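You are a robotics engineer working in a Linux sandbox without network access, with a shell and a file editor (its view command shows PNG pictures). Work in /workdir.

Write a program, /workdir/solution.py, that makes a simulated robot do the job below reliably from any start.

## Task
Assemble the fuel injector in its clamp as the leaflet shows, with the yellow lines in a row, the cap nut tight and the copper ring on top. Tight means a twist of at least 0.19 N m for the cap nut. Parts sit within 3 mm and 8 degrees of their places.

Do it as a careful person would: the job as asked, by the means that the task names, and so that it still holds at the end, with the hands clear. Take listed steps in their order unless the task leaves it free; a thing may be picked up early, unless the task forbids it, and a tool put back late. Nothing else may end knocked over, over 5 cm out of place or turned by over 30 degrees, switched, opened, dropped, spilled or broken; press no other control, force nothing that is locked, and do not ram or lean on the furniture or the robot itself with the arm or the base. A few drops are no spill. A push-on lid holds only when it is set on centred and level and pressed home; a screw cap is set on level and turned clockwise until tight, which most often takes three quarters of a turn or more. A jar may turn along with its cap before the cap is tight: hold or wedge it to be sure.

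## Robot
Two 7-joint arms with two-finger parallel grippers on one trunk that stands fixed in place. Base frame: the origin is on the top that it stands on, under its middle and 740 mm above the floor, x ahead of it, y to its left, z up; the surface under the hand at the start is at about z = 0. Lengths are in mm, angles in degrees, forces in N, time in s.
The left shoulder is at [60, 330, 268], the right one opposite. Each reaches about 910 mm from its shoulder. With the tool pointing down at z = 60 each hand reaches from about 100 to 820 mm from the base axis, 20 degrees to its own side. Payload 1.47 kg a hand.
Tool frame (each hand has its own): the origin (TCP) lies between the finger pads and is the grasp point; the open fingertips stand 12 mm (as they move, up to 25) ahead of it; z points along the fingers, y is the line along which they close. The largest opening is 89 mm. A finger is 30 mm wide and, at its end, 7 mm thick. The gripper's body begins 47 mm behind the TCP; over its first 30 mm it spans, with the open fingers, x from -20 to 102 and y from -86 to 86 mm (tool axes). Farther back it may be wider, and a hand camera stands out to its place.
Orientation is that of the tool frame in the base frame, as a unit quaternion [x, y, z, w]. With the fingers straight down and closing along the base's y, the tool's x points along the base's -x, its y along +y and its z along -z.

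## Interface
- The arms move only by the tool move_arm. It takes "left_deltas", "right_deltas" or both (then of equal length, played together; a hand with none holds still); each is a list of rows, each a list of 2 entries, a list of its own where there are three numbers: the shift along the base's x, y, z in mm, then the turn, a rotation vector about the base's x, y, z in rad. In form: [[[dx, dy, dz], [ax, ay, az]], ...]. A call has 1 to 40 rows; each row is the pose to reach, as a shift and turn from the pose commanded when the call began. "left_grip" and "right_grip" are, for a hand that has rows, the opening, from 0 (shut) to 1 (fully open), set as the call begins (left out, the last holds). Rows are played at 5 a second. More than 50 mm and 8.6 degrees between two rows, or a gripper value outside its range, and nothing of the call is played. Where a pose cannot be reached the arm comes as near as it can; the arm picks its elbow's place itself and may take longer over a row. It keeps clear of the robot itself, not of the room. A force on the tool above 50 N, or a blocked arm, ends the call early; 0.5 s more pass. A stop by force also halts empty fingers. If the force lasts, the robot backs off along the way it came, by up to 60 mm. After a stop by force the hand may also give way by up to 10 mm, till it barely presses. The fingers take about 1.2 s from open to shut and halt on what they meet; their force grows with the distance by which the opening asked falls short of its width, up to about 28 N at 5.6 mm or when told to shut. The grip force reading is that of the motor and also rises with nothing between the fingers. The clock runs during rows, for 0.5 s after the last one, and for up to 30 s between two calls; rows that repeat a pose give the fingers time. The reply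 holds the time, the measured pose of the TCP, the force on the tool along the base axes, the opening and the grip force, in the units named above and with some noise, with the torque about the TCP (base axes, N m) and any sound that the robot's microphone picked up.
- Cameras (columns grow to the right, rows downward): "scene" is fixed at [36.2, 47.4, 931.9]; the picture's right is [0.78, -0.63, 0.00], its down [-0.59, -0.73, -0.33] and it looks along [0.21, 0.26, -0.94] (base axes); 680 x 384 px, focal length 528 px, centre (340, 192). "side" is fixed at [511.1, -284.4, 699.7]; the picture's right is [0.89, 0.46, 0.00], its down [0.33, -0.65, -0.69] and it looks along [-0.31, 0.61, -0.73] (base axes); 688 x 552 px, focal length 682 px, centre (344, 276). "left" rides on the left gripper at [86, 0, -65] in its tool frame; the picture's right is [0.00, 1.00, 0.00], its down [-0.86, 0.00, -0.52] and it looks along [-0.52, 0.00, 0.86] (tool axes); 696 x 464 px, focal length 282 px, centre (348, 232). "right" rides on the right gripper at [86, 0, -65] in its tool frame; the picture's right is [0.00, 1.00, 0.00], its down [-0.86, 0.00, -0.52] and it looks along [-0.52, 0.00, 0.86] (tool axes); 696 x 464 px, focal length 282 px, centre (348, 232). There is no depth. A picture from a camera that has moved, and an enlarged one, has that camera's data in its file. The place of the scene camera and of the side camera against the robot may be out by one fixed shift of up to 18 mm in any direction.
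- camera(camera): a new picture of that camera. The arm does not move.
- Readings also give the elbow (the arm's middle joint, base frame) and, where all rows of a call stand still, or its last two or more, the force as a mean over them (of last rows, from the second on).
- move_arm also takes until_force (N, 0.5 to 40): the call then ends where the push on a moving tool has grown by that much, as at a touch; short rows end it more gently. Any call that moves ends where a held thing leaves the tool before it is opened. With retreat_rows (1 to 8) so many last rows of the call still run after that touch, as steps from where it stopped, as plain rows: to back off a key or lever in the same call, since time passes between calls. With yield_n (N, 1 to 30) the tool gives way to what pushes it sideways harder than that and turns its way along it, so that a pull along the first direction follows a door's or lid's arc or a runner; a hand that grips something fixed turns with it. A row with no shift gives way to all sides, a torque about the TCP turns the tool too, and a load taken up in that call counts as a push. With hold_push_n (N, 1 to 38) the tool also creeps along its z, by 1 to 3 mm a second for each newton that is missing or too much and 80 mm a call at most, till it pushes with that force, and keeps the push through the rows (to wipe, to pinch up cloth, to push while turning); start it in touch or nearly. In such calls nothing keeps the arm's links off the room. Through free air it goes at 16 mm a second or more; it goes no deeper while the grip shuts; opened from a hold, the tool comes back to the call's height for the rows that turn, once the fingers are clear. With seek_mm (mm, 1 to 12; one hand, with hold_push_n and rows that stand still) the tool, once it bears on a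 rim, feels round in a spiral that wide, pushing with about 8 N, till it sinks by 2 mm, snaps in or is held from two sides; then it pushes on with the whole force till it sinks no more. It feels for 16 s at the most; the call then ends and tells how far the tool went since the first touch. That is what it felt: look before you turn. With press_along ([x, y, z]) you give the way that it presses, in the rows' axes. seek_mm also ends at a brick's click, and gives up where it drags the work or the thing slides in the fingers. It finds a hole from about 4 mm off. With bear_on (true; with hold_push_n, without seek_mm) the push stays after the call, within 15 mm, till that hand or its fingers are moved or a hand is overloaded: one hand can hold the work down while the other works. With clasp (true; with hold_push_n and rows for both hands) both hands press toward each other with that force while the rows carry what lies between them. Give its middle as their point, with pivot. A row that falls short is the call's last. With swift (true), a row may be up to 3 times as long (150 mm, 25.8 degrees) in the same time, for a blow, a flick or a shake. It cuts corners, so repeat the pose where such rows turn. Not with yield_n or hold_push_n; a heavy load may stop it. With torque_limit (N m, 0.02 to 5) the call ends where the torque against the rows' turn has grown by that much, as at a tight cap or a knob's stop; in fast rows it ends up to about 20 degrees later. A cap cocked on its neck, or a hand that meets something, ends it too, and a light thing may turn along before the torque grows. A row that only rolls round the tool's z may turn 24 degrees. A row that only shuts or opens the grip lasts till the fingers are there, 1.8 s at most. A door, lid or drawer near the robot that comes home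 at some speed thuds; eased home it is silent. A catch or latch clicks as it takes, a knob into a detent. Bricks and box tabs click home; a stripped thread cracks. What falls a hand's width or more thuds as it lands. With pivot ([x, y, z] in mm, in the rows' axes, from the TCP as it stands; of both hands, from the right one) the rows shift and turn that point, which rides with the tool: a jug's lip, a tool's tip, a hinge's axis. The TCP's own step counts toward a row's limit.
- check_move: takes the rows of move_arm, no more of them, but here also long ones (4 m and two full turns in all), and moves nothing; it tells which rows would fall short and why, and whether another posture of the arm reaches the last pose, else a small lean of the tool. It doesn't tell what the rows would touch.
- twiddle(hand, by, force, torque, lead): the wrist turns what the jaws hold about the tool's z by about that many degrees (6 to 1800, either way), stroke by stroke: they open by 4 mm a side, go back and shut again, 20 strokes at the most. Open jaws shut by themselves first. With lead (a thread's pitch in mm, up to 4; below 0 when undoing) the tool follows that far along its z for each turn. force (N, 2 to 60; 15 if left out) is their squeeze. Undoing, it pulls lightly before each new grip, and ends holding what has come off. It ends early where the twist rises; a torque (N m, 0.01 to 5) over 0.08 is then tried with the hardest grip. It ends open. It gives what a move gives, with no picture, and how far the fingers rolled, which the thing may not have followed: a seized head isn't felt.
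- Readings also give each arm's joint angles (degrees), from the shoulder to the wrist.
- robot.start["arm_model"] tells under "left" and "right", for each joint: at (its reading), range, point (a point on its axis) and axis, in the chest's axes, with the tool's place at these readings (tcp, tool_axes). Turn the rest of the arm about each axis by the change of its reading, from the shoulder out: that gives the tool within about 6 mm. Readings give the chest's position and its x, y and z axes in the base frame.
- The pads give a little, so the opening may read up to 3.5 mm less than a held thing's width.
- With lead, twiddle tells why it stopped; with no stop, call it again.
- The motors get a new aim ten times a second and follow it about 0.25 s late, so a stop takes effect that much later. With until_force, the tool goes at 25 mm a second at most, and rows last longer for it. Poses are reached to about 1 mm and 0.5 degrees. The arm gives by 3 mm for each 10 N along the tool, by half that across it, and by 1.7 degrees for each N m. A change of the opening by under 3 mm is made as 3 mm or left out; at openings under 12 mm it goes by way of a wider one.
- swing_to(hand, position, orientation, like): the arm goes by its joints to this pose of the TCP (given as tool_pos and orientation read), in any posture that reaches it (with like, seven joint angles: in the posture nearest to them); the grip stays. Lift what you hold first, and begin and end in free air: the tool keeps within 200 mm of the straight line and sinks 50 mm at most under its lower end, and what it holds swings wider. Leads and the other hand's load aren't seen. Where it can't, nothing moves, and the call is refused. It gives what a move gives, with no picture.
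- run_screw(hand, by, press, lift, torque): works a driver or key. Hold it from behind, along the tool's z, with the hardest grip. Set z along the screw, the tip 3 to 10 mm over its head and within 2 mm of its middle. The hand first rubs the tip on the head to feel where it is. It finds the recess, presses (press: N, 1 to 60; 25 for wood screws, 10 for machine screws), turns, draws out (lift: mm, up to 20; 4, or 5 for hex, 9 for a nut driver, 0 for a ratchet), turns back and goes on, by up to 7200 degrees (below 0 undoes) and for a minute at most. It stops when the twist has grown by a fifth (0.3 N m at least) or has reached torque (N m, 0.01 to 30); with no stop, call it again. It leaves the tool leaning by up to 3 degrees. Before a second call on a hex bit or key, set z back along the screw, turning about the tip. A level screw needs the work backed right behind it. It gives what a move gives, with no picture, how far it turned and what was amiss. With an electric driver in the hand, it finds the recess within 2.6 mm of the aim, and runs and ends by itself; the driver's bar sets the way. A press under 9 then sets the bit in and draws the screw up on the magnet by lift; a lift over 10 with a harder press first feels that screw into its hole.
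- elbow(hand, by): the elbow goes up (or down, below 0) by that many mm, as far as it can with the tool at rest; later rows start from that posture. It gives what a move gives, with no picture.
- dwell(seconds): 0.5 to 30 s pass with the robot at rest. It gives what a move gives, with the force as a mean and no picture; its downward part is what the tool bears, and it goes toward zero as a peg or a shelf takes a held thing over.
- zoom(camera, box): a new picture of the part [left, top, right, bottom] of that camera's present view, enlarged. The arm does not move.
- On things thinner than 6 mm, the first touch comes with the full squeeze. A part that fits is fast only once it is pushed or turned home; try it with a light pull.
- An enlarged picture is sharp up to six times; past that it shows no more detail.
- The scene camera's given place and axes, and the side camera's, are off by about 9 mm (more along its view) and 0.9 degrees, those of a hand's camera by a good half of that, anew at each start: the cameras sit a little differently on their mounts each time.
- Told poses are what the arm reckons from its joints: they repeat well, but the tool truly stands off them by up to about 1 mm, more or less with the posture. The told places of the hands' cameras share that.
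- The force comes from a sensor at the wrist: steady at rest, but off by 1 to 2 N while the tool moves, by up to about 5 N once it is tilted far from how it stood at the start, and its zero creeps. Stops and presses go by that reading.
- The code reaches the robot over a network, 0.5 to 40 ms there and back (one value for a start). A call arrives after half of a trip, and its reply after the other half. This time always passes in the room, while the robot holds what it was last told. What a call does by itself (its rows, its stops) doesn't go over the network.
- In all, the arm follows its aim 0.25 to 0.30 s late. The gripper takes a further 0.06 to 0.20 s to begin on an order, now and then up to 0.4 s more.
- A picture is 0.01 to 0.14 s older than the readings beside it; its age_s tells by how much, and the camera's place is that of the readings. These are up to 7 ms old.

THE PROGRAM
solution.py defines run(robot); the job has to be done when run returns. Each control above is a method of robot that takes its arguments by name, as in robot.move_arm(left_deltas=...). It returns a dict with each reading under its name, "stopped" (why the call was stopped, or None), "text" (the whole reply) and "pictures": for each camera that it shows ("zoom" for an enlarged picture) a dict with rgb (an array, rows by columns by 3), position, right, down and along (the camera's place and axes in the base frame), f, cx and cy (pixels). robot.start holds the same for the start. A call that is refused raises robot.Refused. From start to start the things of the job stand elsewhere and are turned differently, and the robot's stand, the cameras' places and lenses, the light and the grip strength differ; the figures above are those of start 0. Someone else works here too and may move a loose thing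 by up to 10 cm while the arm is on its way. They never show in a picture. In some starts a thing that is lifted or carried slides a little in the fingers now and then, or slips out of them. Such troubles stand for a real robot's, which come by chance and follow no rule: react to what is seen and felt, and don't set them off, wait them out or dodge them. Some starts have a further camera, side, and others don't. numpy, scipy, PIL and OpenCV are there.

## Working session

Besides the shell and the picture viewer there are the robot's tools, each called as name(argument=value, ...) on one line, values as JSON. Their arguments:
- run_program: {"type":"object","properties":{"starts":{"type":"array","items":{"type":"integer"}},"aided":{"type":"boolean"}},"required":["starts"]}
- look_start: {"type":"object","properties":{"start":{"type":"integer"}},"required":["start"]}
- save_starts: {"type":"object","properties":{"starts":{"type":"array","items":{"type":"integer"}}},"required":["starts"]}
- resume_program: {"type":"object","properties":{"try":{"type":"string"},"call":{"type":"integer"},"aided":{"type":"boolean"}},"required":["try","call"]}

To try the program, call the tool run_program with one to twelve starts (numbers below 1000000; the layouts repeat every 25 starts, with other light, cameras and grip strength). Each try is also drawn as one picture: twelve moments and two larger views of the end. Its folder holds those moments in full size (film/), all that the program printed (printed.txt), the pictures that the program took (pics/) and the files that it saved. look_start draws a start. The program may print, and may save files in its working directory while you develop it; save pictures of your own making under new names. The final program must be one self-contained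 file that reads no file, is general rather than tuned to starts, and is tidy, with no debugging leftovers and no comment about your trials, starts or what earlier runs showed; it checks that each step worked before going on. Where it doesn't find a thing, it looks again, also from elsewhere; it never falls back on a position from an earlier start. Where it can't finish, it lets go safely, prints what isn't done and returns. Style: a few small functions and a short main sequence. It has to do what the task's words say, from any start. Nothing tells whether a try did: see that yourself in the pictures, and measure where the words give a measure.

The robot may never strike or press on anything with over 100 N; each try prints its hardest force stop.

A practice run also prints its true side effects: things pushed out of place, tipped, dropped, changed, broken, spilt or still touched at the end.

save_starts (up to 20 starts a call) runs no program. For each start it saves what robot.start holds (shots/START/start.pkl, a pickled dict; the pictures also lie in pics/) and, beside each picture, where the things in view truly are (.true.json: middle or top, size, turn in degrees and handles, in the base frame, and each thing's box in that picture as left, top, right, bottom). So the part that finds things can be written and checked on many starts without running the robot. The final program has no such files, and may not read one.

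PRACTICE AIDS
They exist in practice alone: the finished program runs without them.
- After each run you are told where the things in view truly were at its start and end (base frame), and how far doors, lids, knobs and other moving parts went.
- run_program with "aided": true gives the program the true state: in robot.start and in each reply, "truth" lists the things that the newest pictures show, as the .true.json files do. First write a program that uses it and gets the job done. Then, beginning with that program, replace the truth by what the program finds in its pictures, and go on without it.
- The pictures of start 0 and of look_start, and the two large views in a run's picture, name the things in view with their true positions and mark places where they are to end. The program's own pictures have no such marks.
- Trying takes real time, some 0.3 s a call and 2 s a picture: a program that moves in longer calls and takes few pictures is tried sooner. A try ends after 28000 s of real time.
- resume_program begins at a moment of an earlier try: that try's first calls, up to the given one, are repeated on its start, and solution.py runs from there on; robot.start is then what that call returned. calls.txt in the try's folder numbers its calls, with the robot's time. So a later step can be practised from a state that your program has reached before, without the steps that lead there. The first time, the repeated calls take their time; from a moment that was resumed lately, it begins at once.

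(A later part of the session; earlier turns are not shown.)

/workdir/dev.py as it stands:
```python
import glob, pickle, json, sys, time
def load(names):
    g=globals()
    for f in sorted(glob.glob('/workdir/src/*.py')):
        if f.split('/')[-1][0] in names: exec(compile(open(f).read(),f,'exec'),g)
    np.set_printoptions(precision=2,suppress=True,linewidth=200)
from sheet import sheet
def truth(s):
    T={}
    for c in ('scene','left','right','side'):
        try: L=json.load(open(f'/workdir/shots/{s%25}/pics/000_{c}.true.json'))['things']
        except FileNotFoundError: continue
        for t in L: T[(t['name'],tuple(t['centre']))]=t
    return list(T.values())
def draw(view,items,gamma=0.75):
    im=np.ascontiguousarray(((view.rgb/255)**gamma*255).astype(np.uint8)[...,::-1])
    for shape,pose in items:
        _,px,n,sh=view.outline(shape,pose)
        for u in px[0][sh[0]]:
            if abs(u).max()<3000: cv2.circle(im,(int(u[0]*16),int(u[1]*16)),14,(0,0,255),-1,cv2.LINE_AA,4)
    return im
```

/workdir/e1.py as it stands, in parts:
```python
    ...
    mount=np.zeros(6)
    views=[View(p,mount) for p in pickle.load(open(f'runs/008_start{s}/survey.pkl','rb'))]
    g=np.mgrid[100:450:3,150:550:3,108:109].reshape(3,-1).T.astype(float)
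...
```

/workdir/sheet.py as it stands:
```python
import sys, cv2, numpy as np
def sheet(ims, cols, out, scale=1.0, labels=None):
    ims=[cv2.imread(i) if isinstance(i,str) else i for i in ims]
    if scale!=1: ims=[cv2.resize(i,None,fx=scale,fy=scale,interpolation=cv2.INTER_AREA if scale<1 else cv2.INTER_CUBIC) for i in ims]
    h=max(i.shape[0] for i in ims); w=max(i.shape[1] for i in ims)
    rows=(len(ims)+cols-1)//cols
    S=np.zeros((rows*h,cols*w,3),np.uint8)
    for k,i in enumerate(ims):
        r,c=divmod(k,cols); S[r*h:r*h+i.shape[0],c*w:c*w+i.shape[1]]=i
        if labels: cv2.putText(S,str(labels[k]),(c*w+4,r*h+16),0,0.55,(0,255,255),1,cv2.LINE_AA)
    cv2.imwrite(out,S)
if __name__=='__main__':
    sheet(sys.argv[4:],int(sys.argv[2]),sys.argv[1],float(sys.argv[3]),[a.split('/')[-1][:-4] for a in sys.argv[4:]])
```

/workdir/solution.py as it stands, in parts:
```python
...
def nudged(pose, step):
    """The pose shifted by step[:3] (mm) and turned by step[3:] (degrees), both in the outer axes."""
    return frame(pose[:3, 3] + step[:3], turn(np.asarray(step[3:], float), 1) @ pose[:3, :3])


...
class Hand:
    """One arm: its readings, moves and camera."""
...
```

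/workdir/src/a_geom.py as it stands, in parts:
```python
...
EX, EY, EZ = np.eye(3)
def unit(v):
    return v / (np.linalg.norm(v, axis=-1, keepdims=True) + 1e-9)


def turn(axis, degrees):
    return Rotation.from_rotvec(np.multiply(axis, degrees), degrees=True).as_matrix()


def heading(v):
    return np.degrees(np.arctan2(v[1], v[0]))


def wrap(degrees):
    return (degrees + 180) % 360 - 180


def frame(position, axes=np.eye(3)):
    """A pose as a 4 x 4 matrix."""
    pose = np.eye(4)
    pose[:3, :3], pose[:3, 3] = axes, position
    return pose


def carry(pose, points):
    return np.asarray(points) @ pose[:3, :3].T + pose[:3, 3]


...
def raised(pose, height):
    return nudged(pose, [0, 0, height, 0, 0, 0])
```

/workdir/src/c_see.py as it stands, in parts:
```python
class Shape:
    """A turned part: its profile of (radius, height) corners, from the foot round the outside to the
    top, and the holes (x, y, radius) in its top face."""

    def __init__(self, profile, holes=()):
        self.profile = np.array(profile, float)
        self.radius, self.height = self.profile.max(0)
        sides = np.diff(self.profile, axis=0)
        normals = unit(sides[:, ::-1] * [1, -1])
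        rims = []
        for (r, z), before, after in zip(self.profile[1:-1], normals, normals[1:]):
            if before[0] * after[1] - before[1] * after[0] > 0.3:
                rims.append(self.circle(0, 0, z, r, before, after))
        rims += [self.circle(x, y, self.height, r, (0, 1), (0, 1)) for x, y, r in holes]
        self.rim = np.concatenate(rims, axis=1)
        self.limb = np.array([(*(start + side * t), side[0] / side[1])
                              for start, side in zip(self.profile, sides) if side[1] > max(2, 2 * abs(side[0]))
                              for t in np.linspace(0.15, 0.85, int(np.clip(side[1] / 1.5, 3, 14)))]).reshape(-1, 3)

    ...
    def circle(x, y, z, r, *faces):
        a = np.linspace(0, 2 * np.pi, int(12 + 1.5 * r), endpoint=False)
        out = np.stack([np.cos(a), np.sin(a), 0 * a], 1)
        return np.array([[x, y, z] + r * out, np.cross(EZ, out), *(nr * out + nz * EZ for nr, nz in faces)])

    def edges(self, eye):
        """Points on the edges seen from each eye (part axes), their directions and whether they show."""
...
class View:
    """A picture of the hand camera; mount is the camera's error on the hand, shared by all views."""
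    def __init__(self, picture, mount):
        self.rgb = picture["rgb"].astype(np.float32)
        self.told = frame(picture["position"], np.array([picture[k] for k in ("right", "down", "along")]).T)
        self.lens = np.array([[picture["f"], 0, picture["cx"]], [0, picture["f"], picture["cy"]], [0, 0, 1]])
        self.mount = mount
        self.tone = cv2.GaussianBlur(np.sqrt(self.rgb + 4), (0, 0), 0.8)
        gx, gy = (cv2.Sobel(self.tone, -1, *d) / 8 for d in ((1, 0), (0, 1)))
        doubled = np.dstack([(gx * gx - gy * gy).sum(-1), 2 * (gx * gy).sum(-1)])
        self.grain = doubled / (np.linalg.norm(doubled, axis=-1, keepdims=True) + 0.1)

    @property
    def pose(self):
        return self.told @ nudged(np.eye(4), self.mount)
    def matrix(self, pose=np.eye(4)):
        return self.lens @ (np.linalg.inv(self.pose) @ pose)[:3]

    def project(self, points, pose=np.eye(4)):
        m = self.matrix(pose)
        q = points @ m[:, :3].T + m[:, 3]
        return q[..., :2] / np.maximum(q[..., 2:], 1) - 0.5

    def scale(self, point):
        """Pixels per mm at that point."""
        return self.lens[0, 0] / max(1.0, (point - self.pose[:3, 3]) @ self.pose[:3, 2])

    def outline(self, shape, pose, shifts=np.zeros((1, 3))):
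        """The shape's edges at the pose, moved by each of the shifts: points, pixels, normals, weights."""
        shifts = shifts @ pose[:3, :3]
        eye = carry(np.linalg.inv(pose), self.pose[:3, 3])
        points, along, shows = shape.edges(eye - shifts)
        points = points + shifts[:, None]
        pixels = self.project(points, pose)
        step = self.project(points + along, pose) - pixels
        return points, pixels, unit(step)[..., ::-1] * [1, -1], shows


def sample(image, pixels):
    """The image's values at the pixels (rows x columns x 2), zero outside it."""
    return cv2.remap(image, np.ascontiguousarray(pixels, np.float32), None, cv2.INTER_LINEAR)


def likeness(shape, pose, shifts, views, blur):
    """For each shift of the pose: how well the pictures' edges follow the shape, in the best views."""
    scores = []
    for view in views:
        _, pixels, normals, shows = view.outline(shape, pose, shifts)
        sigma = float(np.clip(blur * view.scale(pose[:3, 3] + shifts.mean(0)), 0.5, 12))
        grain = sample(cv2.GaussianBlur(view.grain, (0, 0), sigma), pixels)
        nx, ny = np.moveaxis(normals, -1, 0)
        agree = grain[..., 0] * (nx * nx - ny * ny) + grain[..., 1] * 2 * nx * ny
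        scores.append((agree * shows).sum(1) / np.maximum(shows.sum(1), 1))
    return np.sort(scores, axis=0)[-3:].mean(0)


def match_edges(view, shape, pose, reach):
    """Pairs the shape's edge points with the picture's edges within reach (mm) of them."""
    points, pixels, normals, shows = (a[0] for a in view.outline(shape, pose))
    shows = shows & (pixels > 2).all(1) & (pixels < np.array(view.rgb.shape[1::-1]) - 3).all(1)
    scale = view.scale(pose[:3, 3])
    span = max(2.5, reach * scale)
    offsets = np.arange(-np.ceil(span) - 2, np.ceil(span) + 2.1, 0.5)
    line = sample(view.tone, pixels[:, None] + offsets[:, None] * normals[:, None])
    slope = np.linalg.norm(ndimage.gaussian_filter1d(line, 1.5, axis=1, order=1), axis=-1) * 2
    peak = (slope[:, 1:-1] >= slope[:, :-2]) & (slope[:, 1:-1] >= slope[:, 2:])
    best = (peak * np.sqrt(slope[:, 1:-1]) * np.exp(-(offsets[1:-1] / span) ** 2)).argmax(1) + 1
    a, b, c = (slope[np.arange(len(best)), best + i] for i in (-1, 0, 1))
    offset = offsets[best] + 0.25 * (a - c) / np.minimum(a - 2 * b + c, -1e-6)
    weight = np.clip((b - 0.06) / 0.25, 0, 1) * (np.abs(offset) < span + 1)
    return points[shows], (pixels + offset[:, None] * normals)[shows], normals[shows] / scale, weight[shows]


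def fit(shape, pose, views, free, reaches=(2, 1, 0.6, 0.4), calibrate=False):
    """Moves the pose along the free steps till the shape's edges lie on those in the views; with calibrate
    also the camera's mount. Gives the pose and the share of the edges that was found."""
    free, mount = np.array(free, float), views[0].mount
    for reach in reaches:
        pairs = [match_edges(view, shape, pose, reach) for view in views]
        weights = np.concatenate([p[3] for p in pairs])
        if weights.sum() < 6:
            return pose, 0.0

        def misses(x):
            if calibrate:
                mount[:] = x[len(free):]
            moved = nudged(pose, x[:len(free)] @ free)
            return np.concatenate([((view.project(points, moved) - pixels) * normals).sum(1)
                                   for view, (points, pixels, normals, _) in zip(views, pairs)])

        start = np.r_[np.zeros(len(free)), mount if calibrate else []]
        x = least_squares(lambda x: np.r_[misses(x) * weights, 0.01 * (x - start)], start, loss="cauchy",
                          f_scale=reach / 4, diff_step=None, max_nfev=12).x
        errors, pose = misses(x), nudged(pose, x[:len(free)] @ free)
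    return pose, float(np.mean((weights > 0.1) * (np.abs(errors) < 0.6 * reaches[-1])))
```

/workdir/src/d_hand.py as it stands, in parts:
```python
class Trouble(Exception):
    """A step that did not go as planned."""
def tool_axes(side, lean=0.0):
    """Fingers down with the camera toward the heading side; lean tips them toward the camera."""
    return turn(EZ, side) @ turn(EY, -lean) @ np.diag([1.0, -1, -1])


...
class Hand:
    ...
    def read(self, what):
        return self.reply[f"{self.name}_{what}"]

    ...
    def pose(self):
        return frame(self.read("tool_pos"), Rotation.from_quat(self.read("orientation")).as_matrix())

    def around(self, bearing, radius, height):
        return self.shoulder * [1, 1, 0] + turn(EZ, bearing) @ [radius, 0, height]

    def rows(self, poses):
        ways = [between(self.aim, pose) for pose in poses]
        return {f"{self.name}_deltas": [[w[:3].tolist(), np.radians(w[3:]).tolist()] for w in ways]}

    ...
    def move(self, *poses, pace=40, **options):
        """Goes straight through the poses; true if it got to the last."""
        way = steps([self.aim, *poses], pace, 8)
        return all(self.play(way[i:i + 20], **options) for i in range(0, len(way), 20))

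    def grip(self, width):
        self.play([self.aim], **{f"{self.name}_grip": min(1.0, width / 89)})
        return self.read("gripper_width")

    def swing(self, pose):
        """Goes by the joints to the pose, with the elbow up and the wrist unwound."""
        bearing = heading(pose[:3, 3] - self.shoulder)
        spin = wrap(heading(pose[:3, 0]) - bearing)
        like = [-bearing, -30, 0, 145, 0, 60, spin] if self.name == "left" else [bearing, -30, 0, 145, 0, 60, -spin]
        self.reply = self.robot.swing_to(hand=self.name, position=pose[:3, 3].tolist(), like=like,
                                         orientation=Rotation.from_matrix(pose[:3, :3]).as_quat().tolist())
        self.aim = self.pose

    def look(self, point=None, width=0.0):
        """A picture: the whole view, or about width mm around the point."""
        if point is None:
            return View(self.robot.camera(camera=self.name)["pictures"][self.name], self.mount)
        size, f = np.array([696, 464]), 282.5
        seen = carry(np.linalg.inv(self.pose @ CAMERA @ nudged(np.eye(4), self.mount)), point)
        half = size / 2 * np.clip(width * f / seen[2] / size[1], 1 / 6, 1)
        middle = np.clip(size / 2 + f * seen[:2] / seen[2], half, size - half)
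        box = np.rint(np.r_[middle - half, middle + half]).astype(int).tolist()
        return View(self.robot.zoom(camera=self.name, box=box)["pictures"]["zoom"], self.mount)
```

View /workdir/v/a.png

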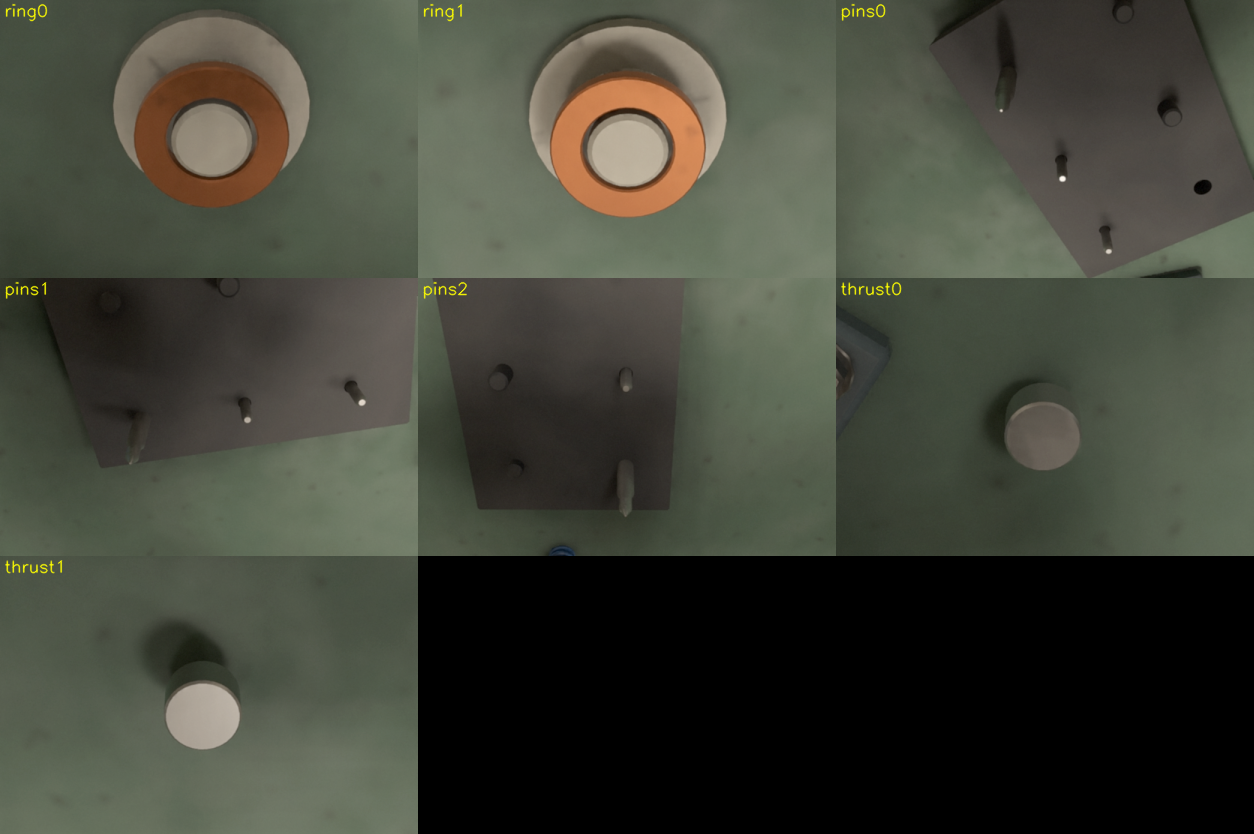

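```bash
cd /workdir && cat > src/b_const.py <<'EOF'
CAMERA = frame([86, 0, -65], np.array([[0, 1, 0], [-0.8566, 0, -0.516], [-0.516, 0, 0.8566]]).T)
PICTURE, FOCAL = np.array([696, 464]), 282.5
FINGERTIP = 25.0
BODY_TOP = 100.4
DOWELS = (4.35, 11.93), (4.35, -11.93)
SHIFTS, SHIFTS_AND_YAW = np.eye(6)[:3], np.eye(6)[[0, 1, 2, 5]]
EOF
python - <<'EOF'
s=open('src/c_see.py').read()
s=s.replace('''    def __init__(self, profile, holes=()):
        self.profile = np.array(profile, float)''','''    def __init__(self, profile, circles=(), corners=()):
        self.profile = np.array(profile, float)''')
s=s.replace('''top, and the holes (x, y, radius) in its top face."""''','''top. Level circles (x, y, z, radius) and the corners of a level outline add further edges."""''')
s=s.replace('''        rims += [self.circle(x, y, self.height, r, (0, 1), (0, 1)) for x, y, r in holes]
''','''        rims += [self.circle(*circle, (0, 1), (0, 1)) for circle in circles]
        for a, b in zip(corners, np.roll(corners, 1, 0)):
            rims.append(np.broadcast_arrays(np.linspace(a, b, 20)[1:-1], unit(b - a), EZ, EZ))
''')
s=s.replace('''        self.grain = doubled / (np.linalg.norm(doubled, axis=-1, keepdims=True) + 0.1)
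''','''        self.grain = doubled / (np.linalg.norm(doubled, axis=-1, keepdims=True) + 0.1)
        red, green, blue = np.moveaxis(2 * np.log(self.tone), -1, 0)
        self.colour = np.dstack([red - green, blue - green, green])
''')
s=s.replace('''        x = least_squares(lambda x: np.r_[misses(x) * weights, 0.01 * (x - start)], start, loss="cauchy",
                          f_scale=reach / 4, diff_step=None, max_nfev=12).x''','''        trust = np.r_[np.full(len(free), 0.01), [0.04] * 3, [0.3] * 3][:len(start)]
        x = least_squares(lambda x: np.r_[softened(misses(x) * weights, reach / 4), trust * x], start, max_nfev=12).x''')
s=s.replace('''def fit(shape''','''def softened(errors, scale):
    """Errors far beyond the scale count for little."""
    return np.sign(errors) * scale * np.sqrt(np.log1p((errors / scale) ** 2))


def fit(shape''')
s=s.replace('''def likeness(shape, pose, shifts, views, blur):''','''def likeness(shape, pose, shifts, views, blur, best=3):''').replace("np.sort(scores, axis=0)[-3:]","np.sort(scores, axis=0)[-best:]")
open('src/c_see.py','w').write(s)
s=open('src/d_hand.py').read()
s=s.replace('''        size, f = np.array([696, 464]), 282.5
''','').replace('size / 2','PICTURE / 2').replace('size[1]','PICTURE[1]').replace('size - half','PICTURE - half').replace('* f /','* FOCAL /').replace('+ f *','+ FOCAL *')
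open('src/d_hand.py','w').write(s)
EOF
cat > src/e_map.py <<'EOF'
def lattice(*spans):
    """All points of a grid with the given (from, to, step) along each axis."""
    axes = [np.linspace(a, b, int(np.ceil(abs(b - a) / step)) + 1) for a, b, step in spans]
    return np.stack(np.meshgrid(*axes, indexing="ij"), -1).reshape(-1, len(spans))


def hand_points(width):
    """Points that fill the gripper, its camera and the wrist (tool axes), at that opening."""
    half = width / 2
    blocks = [(-15, 15, half, half + 7, -14, 24, 6), (-9, 9, half + 7, half + 15, -35, 17, 8),
              (-15, 15, half + 7, half + 52, -70, -35, 12), (-22, 30, 0, 52, -100, -47, 14),
              (-57, -35, 0, 25, -120, -78, 14), (30, 108, 0, 14, -100, -55, 14), (-40, 40, 0, 45, -290, -100, 40)]
    points = np.concatenate([lattice((x0, x1, step), (y0, y1, step), (z0, z1, step))
                             for x0, x1, y0, y1, z0, z1, step in blocks])
    return np.concatenate([points, points * [1, -1, 1]])


class Relief:
    """The heights of what stands on the table."""
    CELL, CORNER, CELLS = 2.0, np.array([-300.0, -450.0]), (600, 720)
    PLACES = np.moveaxis(np.indices(CELLS), 0, -1) * CELL + CORNER

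    def __init__(self, heights):
        self.heights, self.grown = heights.copy(), {}

    @classmethod
    def laid_flat(cls, view, image, z):
        """The view's image as it falls on the cells at height z."""
        cell = np.array([[0, cls.CELL, cls.CORNER[0]], [cls.CELL, 0, cls.CORNER[1]], [0, 0, z], [0, 0, 1]])
        ahead = (np.dstack([cls.PLACES, np.full(cls.CELLS, z)]) - view.pose[:3, 3]) @ view.pose[:3, 2] > 0
        return ahead * cv2.warpPerspective(image, view.matrix() @ cell, cls.CELLS[::-1],
                                           flags=cv2.INTER_NEAREST | cv2.WARP_INVERSE_MAP)

    @classmethod
    def carved(cls, views, table):
        """Free space is wherever some view sees the bare table through it."""
        masks = []
        for view in views:
            tint = cv2.GaussianBlur(view.colour, (0, 0), 1) - table
            bare = (np.linalg.norm(tint[..., :2], axis=-1) < 0.14) & (tint[..., 2] > -0.8)
            masks.append(cv2.morphologyEx(bare.astype(np.uint8), cv2.MORPH_OPEN, np.ones((5, 5))))
        solid, heights = np.ones(cls.CELLS, bool), np.zeros(cls.CELLS, np.float32)
        for z in range(4, 100, 8):
            for view, mask in zip(views, masks):
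                solid &= cls.laid_flat(view, mask, z) == 0
            heights[solid] = z + 4
        heights += solid * np.minimum(1.4 * cls.CELL * ndimage.distance_transform_edt(solid), 170)
        wall = np.flatnonzero((heights == 0).sum(0) > 60)[-1] + 15
        heights[:, wall:] = 1000
        return cls(heights)

    def covers(self, pose, x, y, half_x, half_y, radius):
        """The cells under a block with rounded corners that stands at (x, y) in the pose's axes."""
        offsets = np.abs((self.PLACES - pose[:2, 3]) @ pose[:2, :2] - [x, y]) - [half_x, half_y]
        return (np.maximum(offsets, 0) ** 2).sum(-1) <= radius ** 2

    def stand(self, pose, blocks):
        for *block, top in blocks:
            np.maximum(self.heights, top * self.covers(pose, *block), out=self.heights)
        self.grown.clear()

    def rise(self, pose, points, margin):
        """How far the points, carried by the pose, must go up to clear all that is within the margin."""
        if margin not in self.grown:
            size = 2 * round(margin / self.CELL) + 1
            self.grown[margin] = cv2.dilate(self.heights, cv2.getStructuringElement(cv2.MORPH_ELLIPSE, (size, size)))
        points = carry(pose, points)
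        i, j = np.clip(np.rint((points[:, :2] - self.CORNER) / self.CELL).astype(int), 0, np.subtract(self.CELLS, 1)).T
        return float((self.grown[margin][i, j] - points[:, 2]).max())


def table_colour(views):
    """The colour that most of the views' greener pixels have."""
    colours = np.concatenate([view.colour[:300:4, ::4].reshape(-1, 3) for view in views])
    colours = colours[colours[:, 2] > np.log(44)]
    greenness = -colours[:, :2].sum(1)
    return np.median(colours[greenness > np.percentile(greenness, 60)], 0)
EOF
cat > e6.py <<'EOF'
import dev; dev.load('abcde'); from dev import *
ims=[]
for s in (5,13):
    D=pickle.load(open(f'runs/008_start{s}/survey.pkl','rb')); m=np.zeros(6)
    views=[View(d if 'rgb' in d else d[0],m) for d in D]; t=table_colour(views); t0=time.time()
    R=Relief.carved(views,t); print(t,time.time()-t0)
    im=cv2.applyColorMap(np.clip(R.heights**.5*15,0,255).astype(np.uint8),cv2.COLORMAP_TURBO)
    for th in truth(s):
        i,j=(np.array(th['centre'][:2])-R.CORNER)/2; cv2.putText(im,th['name'][:4],(int(j)+6,int(i)),0,.35,(255,255,255))
    ims.append(im)
sheet(ims,2,'v/a.png')
EOF
python e6.py
```

```text
[-0.13 -0.2   4.62] 0.3819422721862793
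[-0.24 -0.12  4.58] 0.2891213893890381
```

View /workdir/v/a.png

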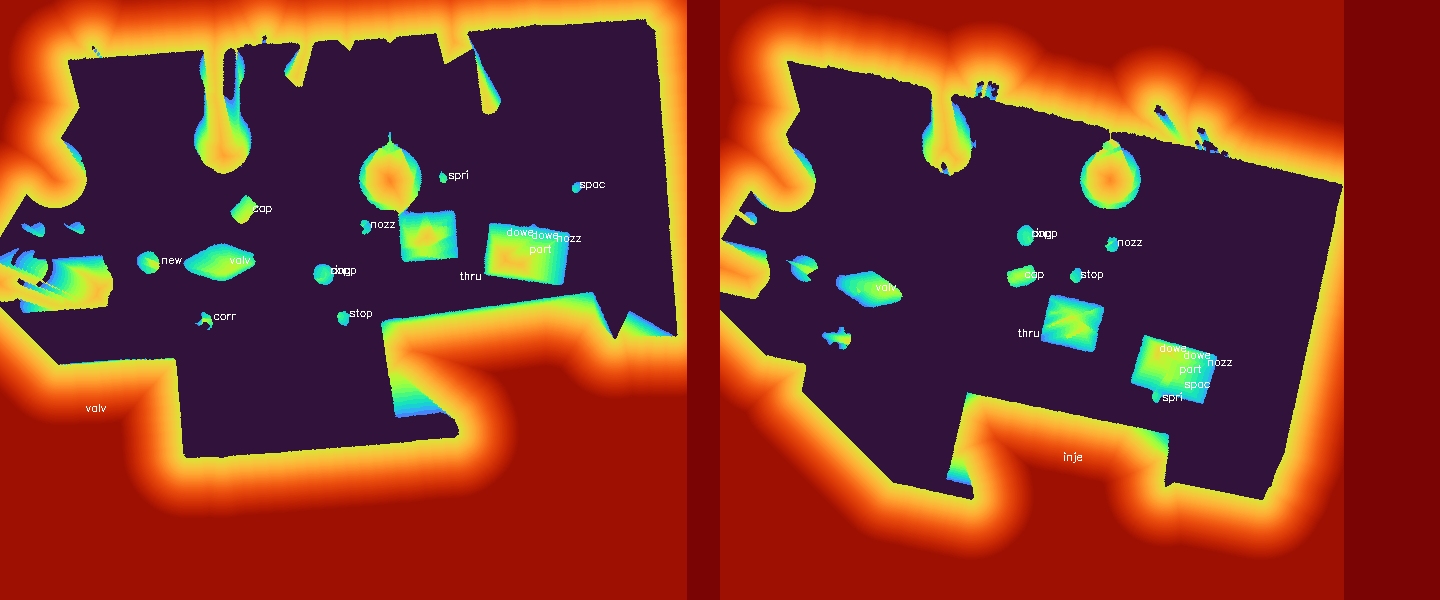

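```bash
cd /workdir && python - <<'EOF'
s=open('src/c_see.py').read()
s=s.replace('''        sigma = float(np.clip(blur * view.scale(pose[:3, 3] + shifts.mean(0)), 0.5, 12))
        grain = sample(cv2.GaussianBlur(view.grain, (0, 0), sigma), pixels)
''','''        grain = sample(view.blurred(blur * view.lens[0, 0] / (view.pose[2, 3] - pose[2, 3] - shifts[0, 2])), pixels)
''').replace('''    def outline(self''','''    def blurred(self, sigma):
        sigma = round(2 * float(np.clip(sigma, 0.5, 12))) / 2
        if sigma not in self.blurs:
            self.blurs[sigma] = cv2.GaussianBlur(self.grain, (0, 0), sigma)
        return self.blurs[sigma]

    def outline(self''').replace("self.mount = mount\n","self.mount, self.blurs = mount, {}\n")
s=s.replace('''def match_edges(''','''def search(shape, poses, shifts, views, blur, count=1):
    """The best few (score, pose) among the poses moved by each of the shifts, well apart from each other."""
    scores = np.array([np.concatenate([likeness(shape, pose, shifts[i:i + 2000], views, blur)
                                       for i in range(0, len(shifts), 2000)]) for pose in poses])
    found = []
    while len(found) < count and scores.max() > -1:
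        i, j = np.unravel_index(scores.argmax(), scores.shape)
        found.append((scores[i, j], frame(shifts[j]) @ poses[i]))
        scores[:, np.linalg.norm(shifts - shifts[j], axis=1) < 15] = -1
    return found


def match_edges(''').replace("blur, best=3)","blur)").replace("[-best:]","[-3:]")
open('src/c_see.py','w').write(s)
s=open('src/d_hand.py').read()
s=s.replace('''    def around(self, bearing, radius, height):
        return self.shoulder * [1, 1, 0] + turn(EZ, bearing) @ [radius, 0, height]
''','''    def around(self, bearing, radius, height, spin=0.0, lean=0.0):
        """A tool pose given about the arm's base; spin turns the camera away from straight outward."""
        position = self.shoulder * [1, 1, 0] + turn(EZ, bearing) @ [radius, 0, height]
        return frame(position, tool_axes(bearing + spin, lean))

    def polar(self, pose):
        """The arguments of around that give this pose."""
        out = pose[:3, 3] - self.shoulder
        return np.array([heading(out), np.hypot(*out[:2]), pose[2, 3], wrap(heading(pose[:3, 1]) + 90 - heading(out)),
                         heading([-pose[2, 2], pose[2, 0]])])
''')
s=s.replace('''        bearing = heading(pose[:3, 3] - self.shoulder)
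        spin = wrap(heading(pose[:3, 0]) - bearing)
        like = [-bearing, -30, 0, 145, 0, 60, spin] if self.name == "left" else [bearing, -30, 0, 145, 0, 60, -spin]
''','''        bearing, _, _, spin, _ = self.polar(pose) * (1 if self.name == "left" else -1)
        like = [-bearing, -30, 0, 145, 0, 60, spin]
''')
s=s.replace('''    def grip(self''','''    def can_reach(self, poses):
        stride = len(poses) // 40 + 1
        return not self.robot.check_move(**self.rows(poses[::-stride][::-1]))[f"{self.name} hand would fall short"]

    def cramped(self, pose, points):
        """By how many mm the wrist or the hand's points are too near the arm's own shoulder and base."""
        x, y, z = carry(np.linalg.inv(pose), self.shoulder)
        nearest = np.hypot(*(carry(pose, points) - self.shoulder)[:, :2].T).min()
        return max(0, 112 - np.hypot(np.hypot(x, y) - 76, z + 247), 76 - nearest, abs(self.polar(pose)[3]) - 160)

    def grip(self''')
open('src/d_hand.py','w').write(s)
EOF
cat > src/f_parts.py <<'EOF'
def rectangle(half_x, half_y, near_z, far_z):
    return np.array([(-half_x, -half_y, near_z), (-half_x, half_y, near_z), (half_x, half_y, far_z),
                     (half_x, -half_y, far_z)], float)


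BODY = Shape([(0, -8), (17.4, -8), (17.4, 0), (0, 0)],
             [(0, 0, 0, 8.45), (-12.7, 0, 0, 1.05), *((x, y, 0, 2.75) for x, y in DOWELS)])
HOLDER = Shape([(0, 0)], [(0, 28, 28, 3.5), (-50, 28, 23, 3.5), (50, 28, 16, 4.5)], rectangle(78, 52, 16, 16))
LEAFLET = Shape([(0, 0)], corners=rectangle(96, 210, 0, 265) + 96 * EX)
EOF
cat > src/g_site.py <<'EOF'
SURVEY = (65, 260), (30, 300), (-5, 300), (-40, 300), (-75, 280), (-45, 450)


class Bench:
    """The working hand and what it has seen of the table."""

    def __init__(self, hand):
        self.hand, self.body = hand, None

    def survey(self):
        self.views = []
        for bearing, radius in SURVEY:
            self.hand.swing(self.hand.around(bearing, radius, 330, 0, 20))
            self.views.append(self.hand.look())
        self.table = table_colour(self.views)
        self.relief = self.hull = Relief.carved(self.views, self.table)

    def cells(self, least, most, z, stride=1):
        """Places at height z in the work area that lie between least and most mm inside something."""
        depth = ndimage.distance_transform_edt(self.hull.heights > 0) * Relief.CELL
        x, y = np.moveaxis(Relief.PLACES, -1, 0)
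        chosen = (depth >= least) & (depth <= most) & (x > -50) & (x < 680) & (y > -280) & (y < 820)
        places = Relief.PLACES[::stride, ::stride][chosen[::stride, ::stride]]
        return np.c_[places, np.full(len(places), z)]

    def route(self, start, goal, points):
        """Poses that lead round the arm's base from above the start to above the goal, clear of everything."""
        a, b = self.hand.polar(start), self.hand.polar(goal)
        count = int(np.abs((b - a) / [3, 20, 40, 10, 10]).max()) + 2
        poses = [self.hand.around(*p) for p in np.linspace(a, b, count)]
        heights = np.array([p[2, 3] + max(0, self.relief.rise(p, points, 14) + 15) for p in poses])
        heights = ndimage.maximum_filter1d(np.minimum(heights, 400), 3)
        heights = np.minimum(np.maximum.accumulate(heights), np.maximum.accumulate(heights[::-1])[::-1])
        return [raised(p, z - p[2, 3]) for p, z in zip(poses, heights)]

    def travel(self, goal, points=None):
        points = hand_points(self.hand.read("gripper_width")) if points is None else points
        if not self.hand.move(*self.route(self.hand.aim, goal, points), goal):
            raise Trouble("the arm did not get there")

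    def lookouts(self, point, height, count=2):
        """Tool poses, well apart in spin, from which the camera has a clear view of the point."""
        bearing, radius = self.hand.polar(frame(point))[:2]
        points, costs = hand_points(self.hand.read("gripper_width")), {}
        for spin in range(-135, 136, 15):
            pose = self.hand.around(bearing, max(radius, 175), point[2] + height, spin)
            rise = max(0, self.relief.rise(pose, points, 14) + 15)
            pose = raised(pose, rise)
            sight = point + np.outer(np.arange(25, 150, 4), unit(carry(pose, CAMERA[:3, 3]) - point))
            x, y, z = carry(np.linalg.inv(pose @ CAMERA), point)
            hidden = self.relief.rise(np.eye(4), sight, 8) > 0 or y / z > 0.02
            costs[spin] = (rise + 300 * hidden + 50 * self.hand.cramped(pose, points) + abs(abs(spin) - 45) / 3, pose)
        chosen = []
        for spin in sorted(costs, key=lambda spin: costs[spin][0]):
            if len(chosen) < count and all(abs(spin - other) > 150 / count for other in chosen):
                chosen.append(spin)
        return [costs[spin][1] for spin in sorted(chosen)]

    def inspect(self, point, width, height=115, count=2):
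        views = []
        for pose in self.lookouts(point, height, count):
            self.travel(pose)
            views.append(self.hand.look(point, width))
        return views

    def find_body(self):
        """Finds the injector body and, on its top face, the error of the camera's mount."""
        for _, pose in search(BODY, [np.eye(4)], self.cells(25, 70, BODY_TOP), self.views, 1.5, 3):
            top = pose[:3, 3]
            views = self.inspect(top, 90, 90, 3)
            bearing, radius = self.hand.polar(pose)[:2]
            for aside in (1, -1):
                self.travel(self.hand.around(bearing + aside * 4000 / radius, max(radius, 190), 250, 40 * aside))
                views.append(self.hand.look(top, 90))
            turns = [pose @ frame(np.zeros(3), turn(EZ, yaw)) for yaw in range(0, 360, 6)]
            ...
EOF
cat > e6.py <<'EOF'
import dev; dev.load('abcdefg'); from dev import *
ims=[]
for s in (5,13):
    D=pickle.load(open(f'runs/008_start{s}/survey.pkl','rb')); m=np.zeros(6)
    b=Bench(None); b.views=views=[View(d if 'rgb' in d else d[0],m) for d in D]; t=table_colour(views); b.hull=Relief.carved(views,t)
    for n,sh,yaws,c,bl in (('body',BODY,[0],b.cells(25,70,BODY_TOP,2),2),('holder',HOLDER,range(0,180,5),b.cells(44,62,0,3),3),('leaf',LEAFLET,range(-30,31,3),b.cells(1,6,0,3),5)):
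        t0=time.time(); r=search(sh,[frame([0,0,0],turn(EZ,a)) for a in yaws],c,views,bl,3); print(n,len(c),round(time.time()-t0,1),[(round(q,2),p[:3,3],round(heading(p[:3,0]))) for q,p in r])
    print([(t['name'],t['centre'],t['yaw']) for t in truth(s) if t['name'] in('parts holder','injector leaflet')])
EOF
python e6.py
```

```text
body 6302 0.8 [(np.float64(0.28), array([172. , 402. , 100.4]), 0), (np.float64(0.11), array([392. , 402. , 100.4]), 0), (np.float64(0.11), array([364. , 358. , 100.4]), 0)]
holder 1016 3.3 [(np.float64(0.16), array([210., 600.,   0.]), 85), (np.float64(0.16), array([174., 414.,   0.]), 95), (np.float64(0.15), array([ 492., -138.,    0.]), 5)]
leaf 755 0.9 [(np.float64(0.17), array([312., 546.,   0.]), 9), (np.float64(0.17), array([312., 522.,   0.]), 9), (np.float64(0.16), array([318., 498.,   0.]), 9)]
[('parts holder', [205.0, 597.0, 14.0], -97.0)]
body 5277 0.6 [(np.float64(0.35), array([348. , 254. , 100.4]), 0), (np.float64(0.11), array([592. , 314. , 100.4]), 0), (np.float64(0.1), array([572. , 214. , 100.4]), 0)]
holder 782 2.7 [(np.float64(0.28), array([438., 456.,   0.]), 75), (np.float64(0.17), array([594., 360.,   0.]), 80), (np.float64(0.15), array([624., 384.,   0.]), 170)]
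leaf 807 1.0 [(np.float64(0.17), array([528., 252.,   0.]), -12), (np.float64(0.15), array([522., 228.,   0.]), -12), (np.float64(0.13), array([534., 270.,   0.]), -12)]
[('parts holder', [444.0, 457.0, 14.0], -106.0), ('injector leaflet', [621.0, 224.0, 133.0], -103.0)]
```

```bash
cd /workdir && python - <<'EOF'
s=open('src/c_see.py').read()
s=s.replace("[0.04] * 3, [0.3] * 3]","MOUNT_TRUST]")
s=s.replace('''def match_edges(''','''def settle(shape, pose, views, span, yaws=(0,)):
    """The best pose within span mm of the given one, on its level, turned by one of the yaws."""
    shifts = lattice((-span, span, span / 8), (-span, span, span / 8), (0, 0, 1))
    return search(shape, [nudged(pose, [0, 0, 0, 0, 0, yaw]) for yaw in yaws], shifts, views, span / 14)[0][1]


def match_edges(''')
s+='''

def calibrate(shape, pose, views):
    """Finds the camera's mount and the pose of a shape whose height is known; gives what fit gives."""
    mount, position = views[0].mount, pose[:3, 3]
    middles = [view.project(settle(shape, pose, [view], 14)[:3, 3]) for view in views]

    def misses(x):
        mount[:] = x[2:]
        errors = [(view.project(position + [*x[:2], 0]) - middle) / view.scale(position)
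                  for view, middle in zip(views, middles)]
        return np.r_[softened(np.ravel(errors), 3) * 3, MOUNT_TRUST * mount]

    x = least_squares(misses, np.zeros(8)).x
    pose = settle(shape, frame(position + [*x[:2], 0]), views, 3, range(0, 360, 6))
    return fit(shape, pose, views, np.eye(6)[[0, 1, 5]], with_mount=True)
'''
s=s.replace("calibrate=False","with_mount=False").replace("if calibrate","if with_mount").replace("; with calibrate\n    also","; with_mount\n    also moves")
open('src/c_see.py','w').write(s)
open('src/b_const.py','a').write("MOUNT_TRUST = np.repeat([0.25, 2.0], 3)\n")
s=open('src/g_site.py').read()
s=s[:s.index("            turns = [pose")]+'''            self.body, share = calibrate(BODY, pose, views)
            keep("body", views); say("body", self.body[:3, 3], heading(self.body[:3, 0]), share, self.hand.mount)  #DEV
            if share > 0.6:
                return
        raise Trouble("the injector body was not found")
'''
s=s.replace("self.cells(25, 70, BODY_TOP), self.views, 1.5, 3","self.cells(25, 70, BODY_TOP, 2), self.views, 2, 3")
open('src/g_site.py','w').write(s)
s=open('src/e_map.py').read()
s=s.replace('''        wall = np.flatnonzero((heights == 0).sum(0) > 60)[-1] + 15
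        heights[:, wall:] = 1000
''','''        bare = ndimage.minimum_filter(heights == 0, 15).astype(np.uint8)
        off_table = ndimage.distance_transform_edt(cv2.fillConvexPoly(bare, cv2.convexHull(cv2.findNonZero(bare)), 1) == 0)
        heights[(off_table * cls.CELL > 50) & (cls.PLACES[..., 1] > 650)] = 1000
''')
open('src/e_map.py','w').write(s)
EOF
cat > devhook.py <<'EOF'
import pickle, time
np.set_printoptions(precision=2,suppress=True,linewidth=200)
LOG=open('log.txt','w'); TRUTH={}; NKEEP=[0]; T0=time.time()
def say(*a): print(*[round(float(x),2) if isinstance(x,(float,np.floating)) else x for x in a],file=LOG,flush=True)
def keep(tag,views,**more):
    NKEEP[0]+=1
    pickle.dump(dict(views=[dict(jpg=cv2.imencode('.jpg',v.rgb.astype(np.uint8),[cv2.IMWRITE_JPEG_QUALITY,98,cv2.IMWRITE_JPEG_SAMPLING_FACTOR,cv2.IMWRITE_JPEG_SAMPLING_FACTOR_444])[1],position=v.told[:3,3],right=v.told[:3,0],down=v.told[:3,1],along=v.told[:3,2],f=v.lens[0,0],cx=v.lens[0,2],cy=v.lens[1,2]) for v in views],mount=views[0].mount.copy(),truth=dict(TRUTH),**more),open(f'k{NKEEP[0]:03d}_{tag.replace(" ","-")}.pkl','wb'))
def note_truth(reply):
    L=reply.get('truth') or []
    for n in {t['name'] for t in L}: TRUTH[n]=[t for t in L if t['name']==n]
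def true(n): return [(t['centre'],t['tilt'],t['yaw']) for t in TRUTH.get(n,[])]
class Spy:
    def __init__(s,r): s.r=r; s.n=0; note_truth(r.start)
    def __getattr__(s,k):
        a=getattr(s.r,k)
        if k in('start','Refused'): return a
        def call(**kw):
            r=a(**kw); s.n+=1; note_truth(r)
            for key in r:
                if 'sound' in key or 'heard' in key: say('   SOUND',s.n,r[key])
            if r.get('stopped') and 'as much as was asked' not in r['stopped']: say('   STOP',s.n,k,r['stopped'][:130])
            return r
        return call
EOF
cat >> dev.py <<'EOF'
def kept(path,mount=None):
    d=pickle.load(open(path,'rb')); m=d['mount'].copy() if mount is None else mount
    for v in d['views']: v['rgb']=cv2.imdecode(v['jpg'],1)
    d['views']=[View(v,m) for v in d['views']]; return d
EOF
cat > t.py <<'EOF'
def run(robot):
    robot=Spy(robot); R=Hand(robot,'right'); R.swing(frame([300,-400,330],tool_axes(0)))
    b=Bench(Hand(robot,'left')); b.hand.grip(0); b.survey(); keep('survey',b.views); T=dict(TRUTH)
    b.find_body()
    for n in sorted(('spacer sleeve','spring','thrust piece','dowel pin','stop disc','nozzle needle','nozzle','cap nut','copper ring'),key=lambda n:heading(np.subtract(T[n][0]['centre'],b.hand.shoulder))):
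        try: keep(n,b.inspect(np.array(T[n][0]['centre']),85 if n in('nozzle','cap nut') else 65))
        except Trouble as e: say(n,e,b.hand.polar(b.hand.pose)); b.hand.swing(b.hand.around(0,280,330))
    say('real',time.time()-T0,robot.n)
EOF
cat src/*.py devhook.py t.py > solution.py; grep -n "would fall short" -r runs/*/printed.txt | head -3 | cut -c1-400
```

```text
runs/007_start0/printed.txt:2:25 180 left hand would fall short: row 7, 8, 9, 10, 11, 12, 13, 14, 15 (row 7: joint 4 at its end (1 is at the shoulder); short by 10.0 mm and 0.0 degrees; no clear posture reaches the last pose from here; it does with the tool turned by [0.0, 30.0, 0.0] degrees about the base axes)
runs/007_start0/printed.txt:3:25 90 left hand would fall short: row 7, 8, 9, 10, 11, 12, 13, 14, 15 (row 7: joint 4 at its end (1 is at the shoulder); short by 10.0 mm and 0.0 degrees; no clear posture reaches the last pose from here)
runs/007_start0/printed.txt:4:25 270 left hand would fall short: row 7, 8, 9, 10, 11, 12, 13, 14, 15 (row 7: joint 4 at its end (1 is at the shoulder); short by 10.0 mm and 0.0 degrees; no clear posture reaches the last pose from here)
```

run_program(starts=[30,33], aided=true)

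```text
start 30: the program ran to its end; ended at 151 s after 77 calls; force stops 0; side effects: none; picture: runs/024_start30/film.png
truly, at the start (base frame, mm): spacer sleeve middle [75.0, 696.0, 7.0], turned -85.0 degrees; spring middle [57.0, 435.0, 16.0], turned 147.0 degrees; thrust piece middle [258.0, 457.0, 10.0], turned 166.0 degrees; dowel pin middle [177.0, 601.0, 19.0], turned -97.0 degrees; dowel pin middle [171.0, 551.0, 19.0], turned -97.0 degrees; stop disc middle [333.0, 237.0, 6.0], turned -160.0 degrees; nozzle needle middle [183.0, 650.0, 31.0], turned -97.0 degrees; nozzle middle [155.0, 279.0, 30.0], turned -86.0 degrees; copper ring middle [247.0, 199.0, 18.0], turned -104.0 degrees; cap nut middle [123.0, 43.0, 22.0], turned 48.0 degrees; corroded disc middle [339.0, -35.0, 37.0], turned -85.0 degrees; valve bonnet middle [226.0, -4.0, 23.0], turned -85.0 degrees; ring peg middle [247.0, 199.0, 11.0], turned -104.0 degrees; parts holder middle [205.0, 597.0, 14.0], turned -97.0 degrees; new disc middle [227.0, -139.0, 37.0], turned -85.0 degrees; valve leaflet middle [523.0, -291.0, 133.0], turned -85.0 degrees
truly, at the end (base frame, mm): spacer sleeve middle [75.0, 696.0, 7.0], turned -85.0 degrees; spring middle [57.0, 435.0, 16.0], turned 147.0 degrees; thrust piece middle [258.0, 457.0, 10.0], turned 166.0 degrees; dowel pin middle [177.0, 601.0, 19.0], turned -97.0 degrees; dowel pin middle [171.0, 551.0, 19.0], turned -97.0 degrees; stop disc middle [333.0, 237.0, 6.0], turned -160.0 degrees; nozzle needle middle [183.0, 650.0, 31.0], turned -97.0 degrees; nozzle middle [155.0, 279.0, 30.0], turned -86.0 degrees; copper ring middle [247.0, 199.0, 18.0], turned -104.0 degrees; cap nut middle [123.0, 43.0, 22.0],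 turned 48.0 degrees; parts holder middle [205.0, 597.0, 14.0], turned -97.0 degrees; injector leaflet middle [403.0, 534.0, 133.0], turned -82.0 degrees; scrap tray middle [267.0, -517.0, 15.0], turned -85.0 degrees; valve leaflet middle [523.0, -291.0, 133.0], turned -85.0 degrees; ring peg middle [247.0, 199.0, 11.0], turned -104.0 degrees; new disc middle [227.0, -139.0, 37.0], turned -85.0 degrees

start 33: the program ran to its end; ended at 125 s after 74 calls; force stops 0; side effects: none; picture: runs/024_start33/film.png
truly, at the start (base frame, mm): spacer sleeve middle [256.0, 577.0, 8.0], turned 24.0 degrees; spring middle [256.0, 361.0, 16.0], turned -98.0 degrees; thrust piece middle [376.0, 314.0, 10.0], turned 115.0 degrees; dowel pin middle [286.0, 491.0, 19.0], turned -87.0 degrees; dowel pin middle [288.0, 441.0, 19.0], turned -87.0 degrees; stop disc middle [330.0, 88.0, 6.0], turned -49.0 degrees; nozzle needle middle [283.0, 541.0, 31.0], turned -87.0 degrees; nozzle middle [274.0, 153.0, 30.0], turned -61.0 degrees; copper ring middle [189.0, 44.0, 18.0], turned -80.0 degrees; cap nut middle [163.0, 279.0, 22.0], turned -85.0 degrees; valve leaflet middle [494.0, -471.0, 133.0], turned -98.0 degrees
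truly, at the end (base frame, mm): spacer sleeve middle [256.0, 577.0, 8.0], turned 24.0 degrees; spring middle [256.0, 361.0, 16.0], turned -98.0 degrees; thrust piece middle [376.0, 314.0, 10.0], turned 115.0 degrees; dowel pin middle [286.0, 491.0, 19.0], turned -87.0 degrees; dowel pin middle [288.0, 441.0, 19.0], turned -87.0 degrees; stop disc middle [330.0, 88.0, 6.0], turned -49.0 degrees; nozzle needle middle [283.0, 541.0, 31.0], turned -87.0 degrees; nozzle middle [274.0, 153.0, 30.0], turned -61.0 degrees; copper ring middle [189.0, 44.0, 18.0], turned -80.0 degrees; cap nut middle [163.0, 279.0, 22.0], turned -85.0 degrees; parts holder middle [314.0, 492.0, 14.0], turned -87.0 degrees; valve leaflet middle [494.0, -471.0, 133.0], turned -98.0 degrees; new disc middle [238.0, -258.0, 37.0], turned -98.0 degrees; injector leaflet middle [506.0, 308.0, 133.0], turned -97.0 degrees; corroded disc middle [370.0, -180.0, 37.0], turned -98.0 degrees; scrap tray middle [194.0, -635.0, 15.0], turned -98.0 degrees
```

```bash
cd /workdir && tail -n 20 runs/024*/log.txt; du -sh runs/024*; df -h . | tail -1
```

```text
==> runs/024_start30/log.txt <==
body [173.42 403.35 100.4 ] -175.39 0.81 [-0.91 -4.46 -6.44 -0.22 -0.23  0.19]
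real 102.33 77

==> runs/024_start33/log.txt <==
body [302.36 281.75 100.4 ] 172.19 0.65 [ 0.22  0.43 -2.33  0.03 -0.23 -0.28]
real 87.6 74
23M	runs/024_start30
25M	runs/024_start33
/dev/vda        252G  1.8G   80G   3% /
```

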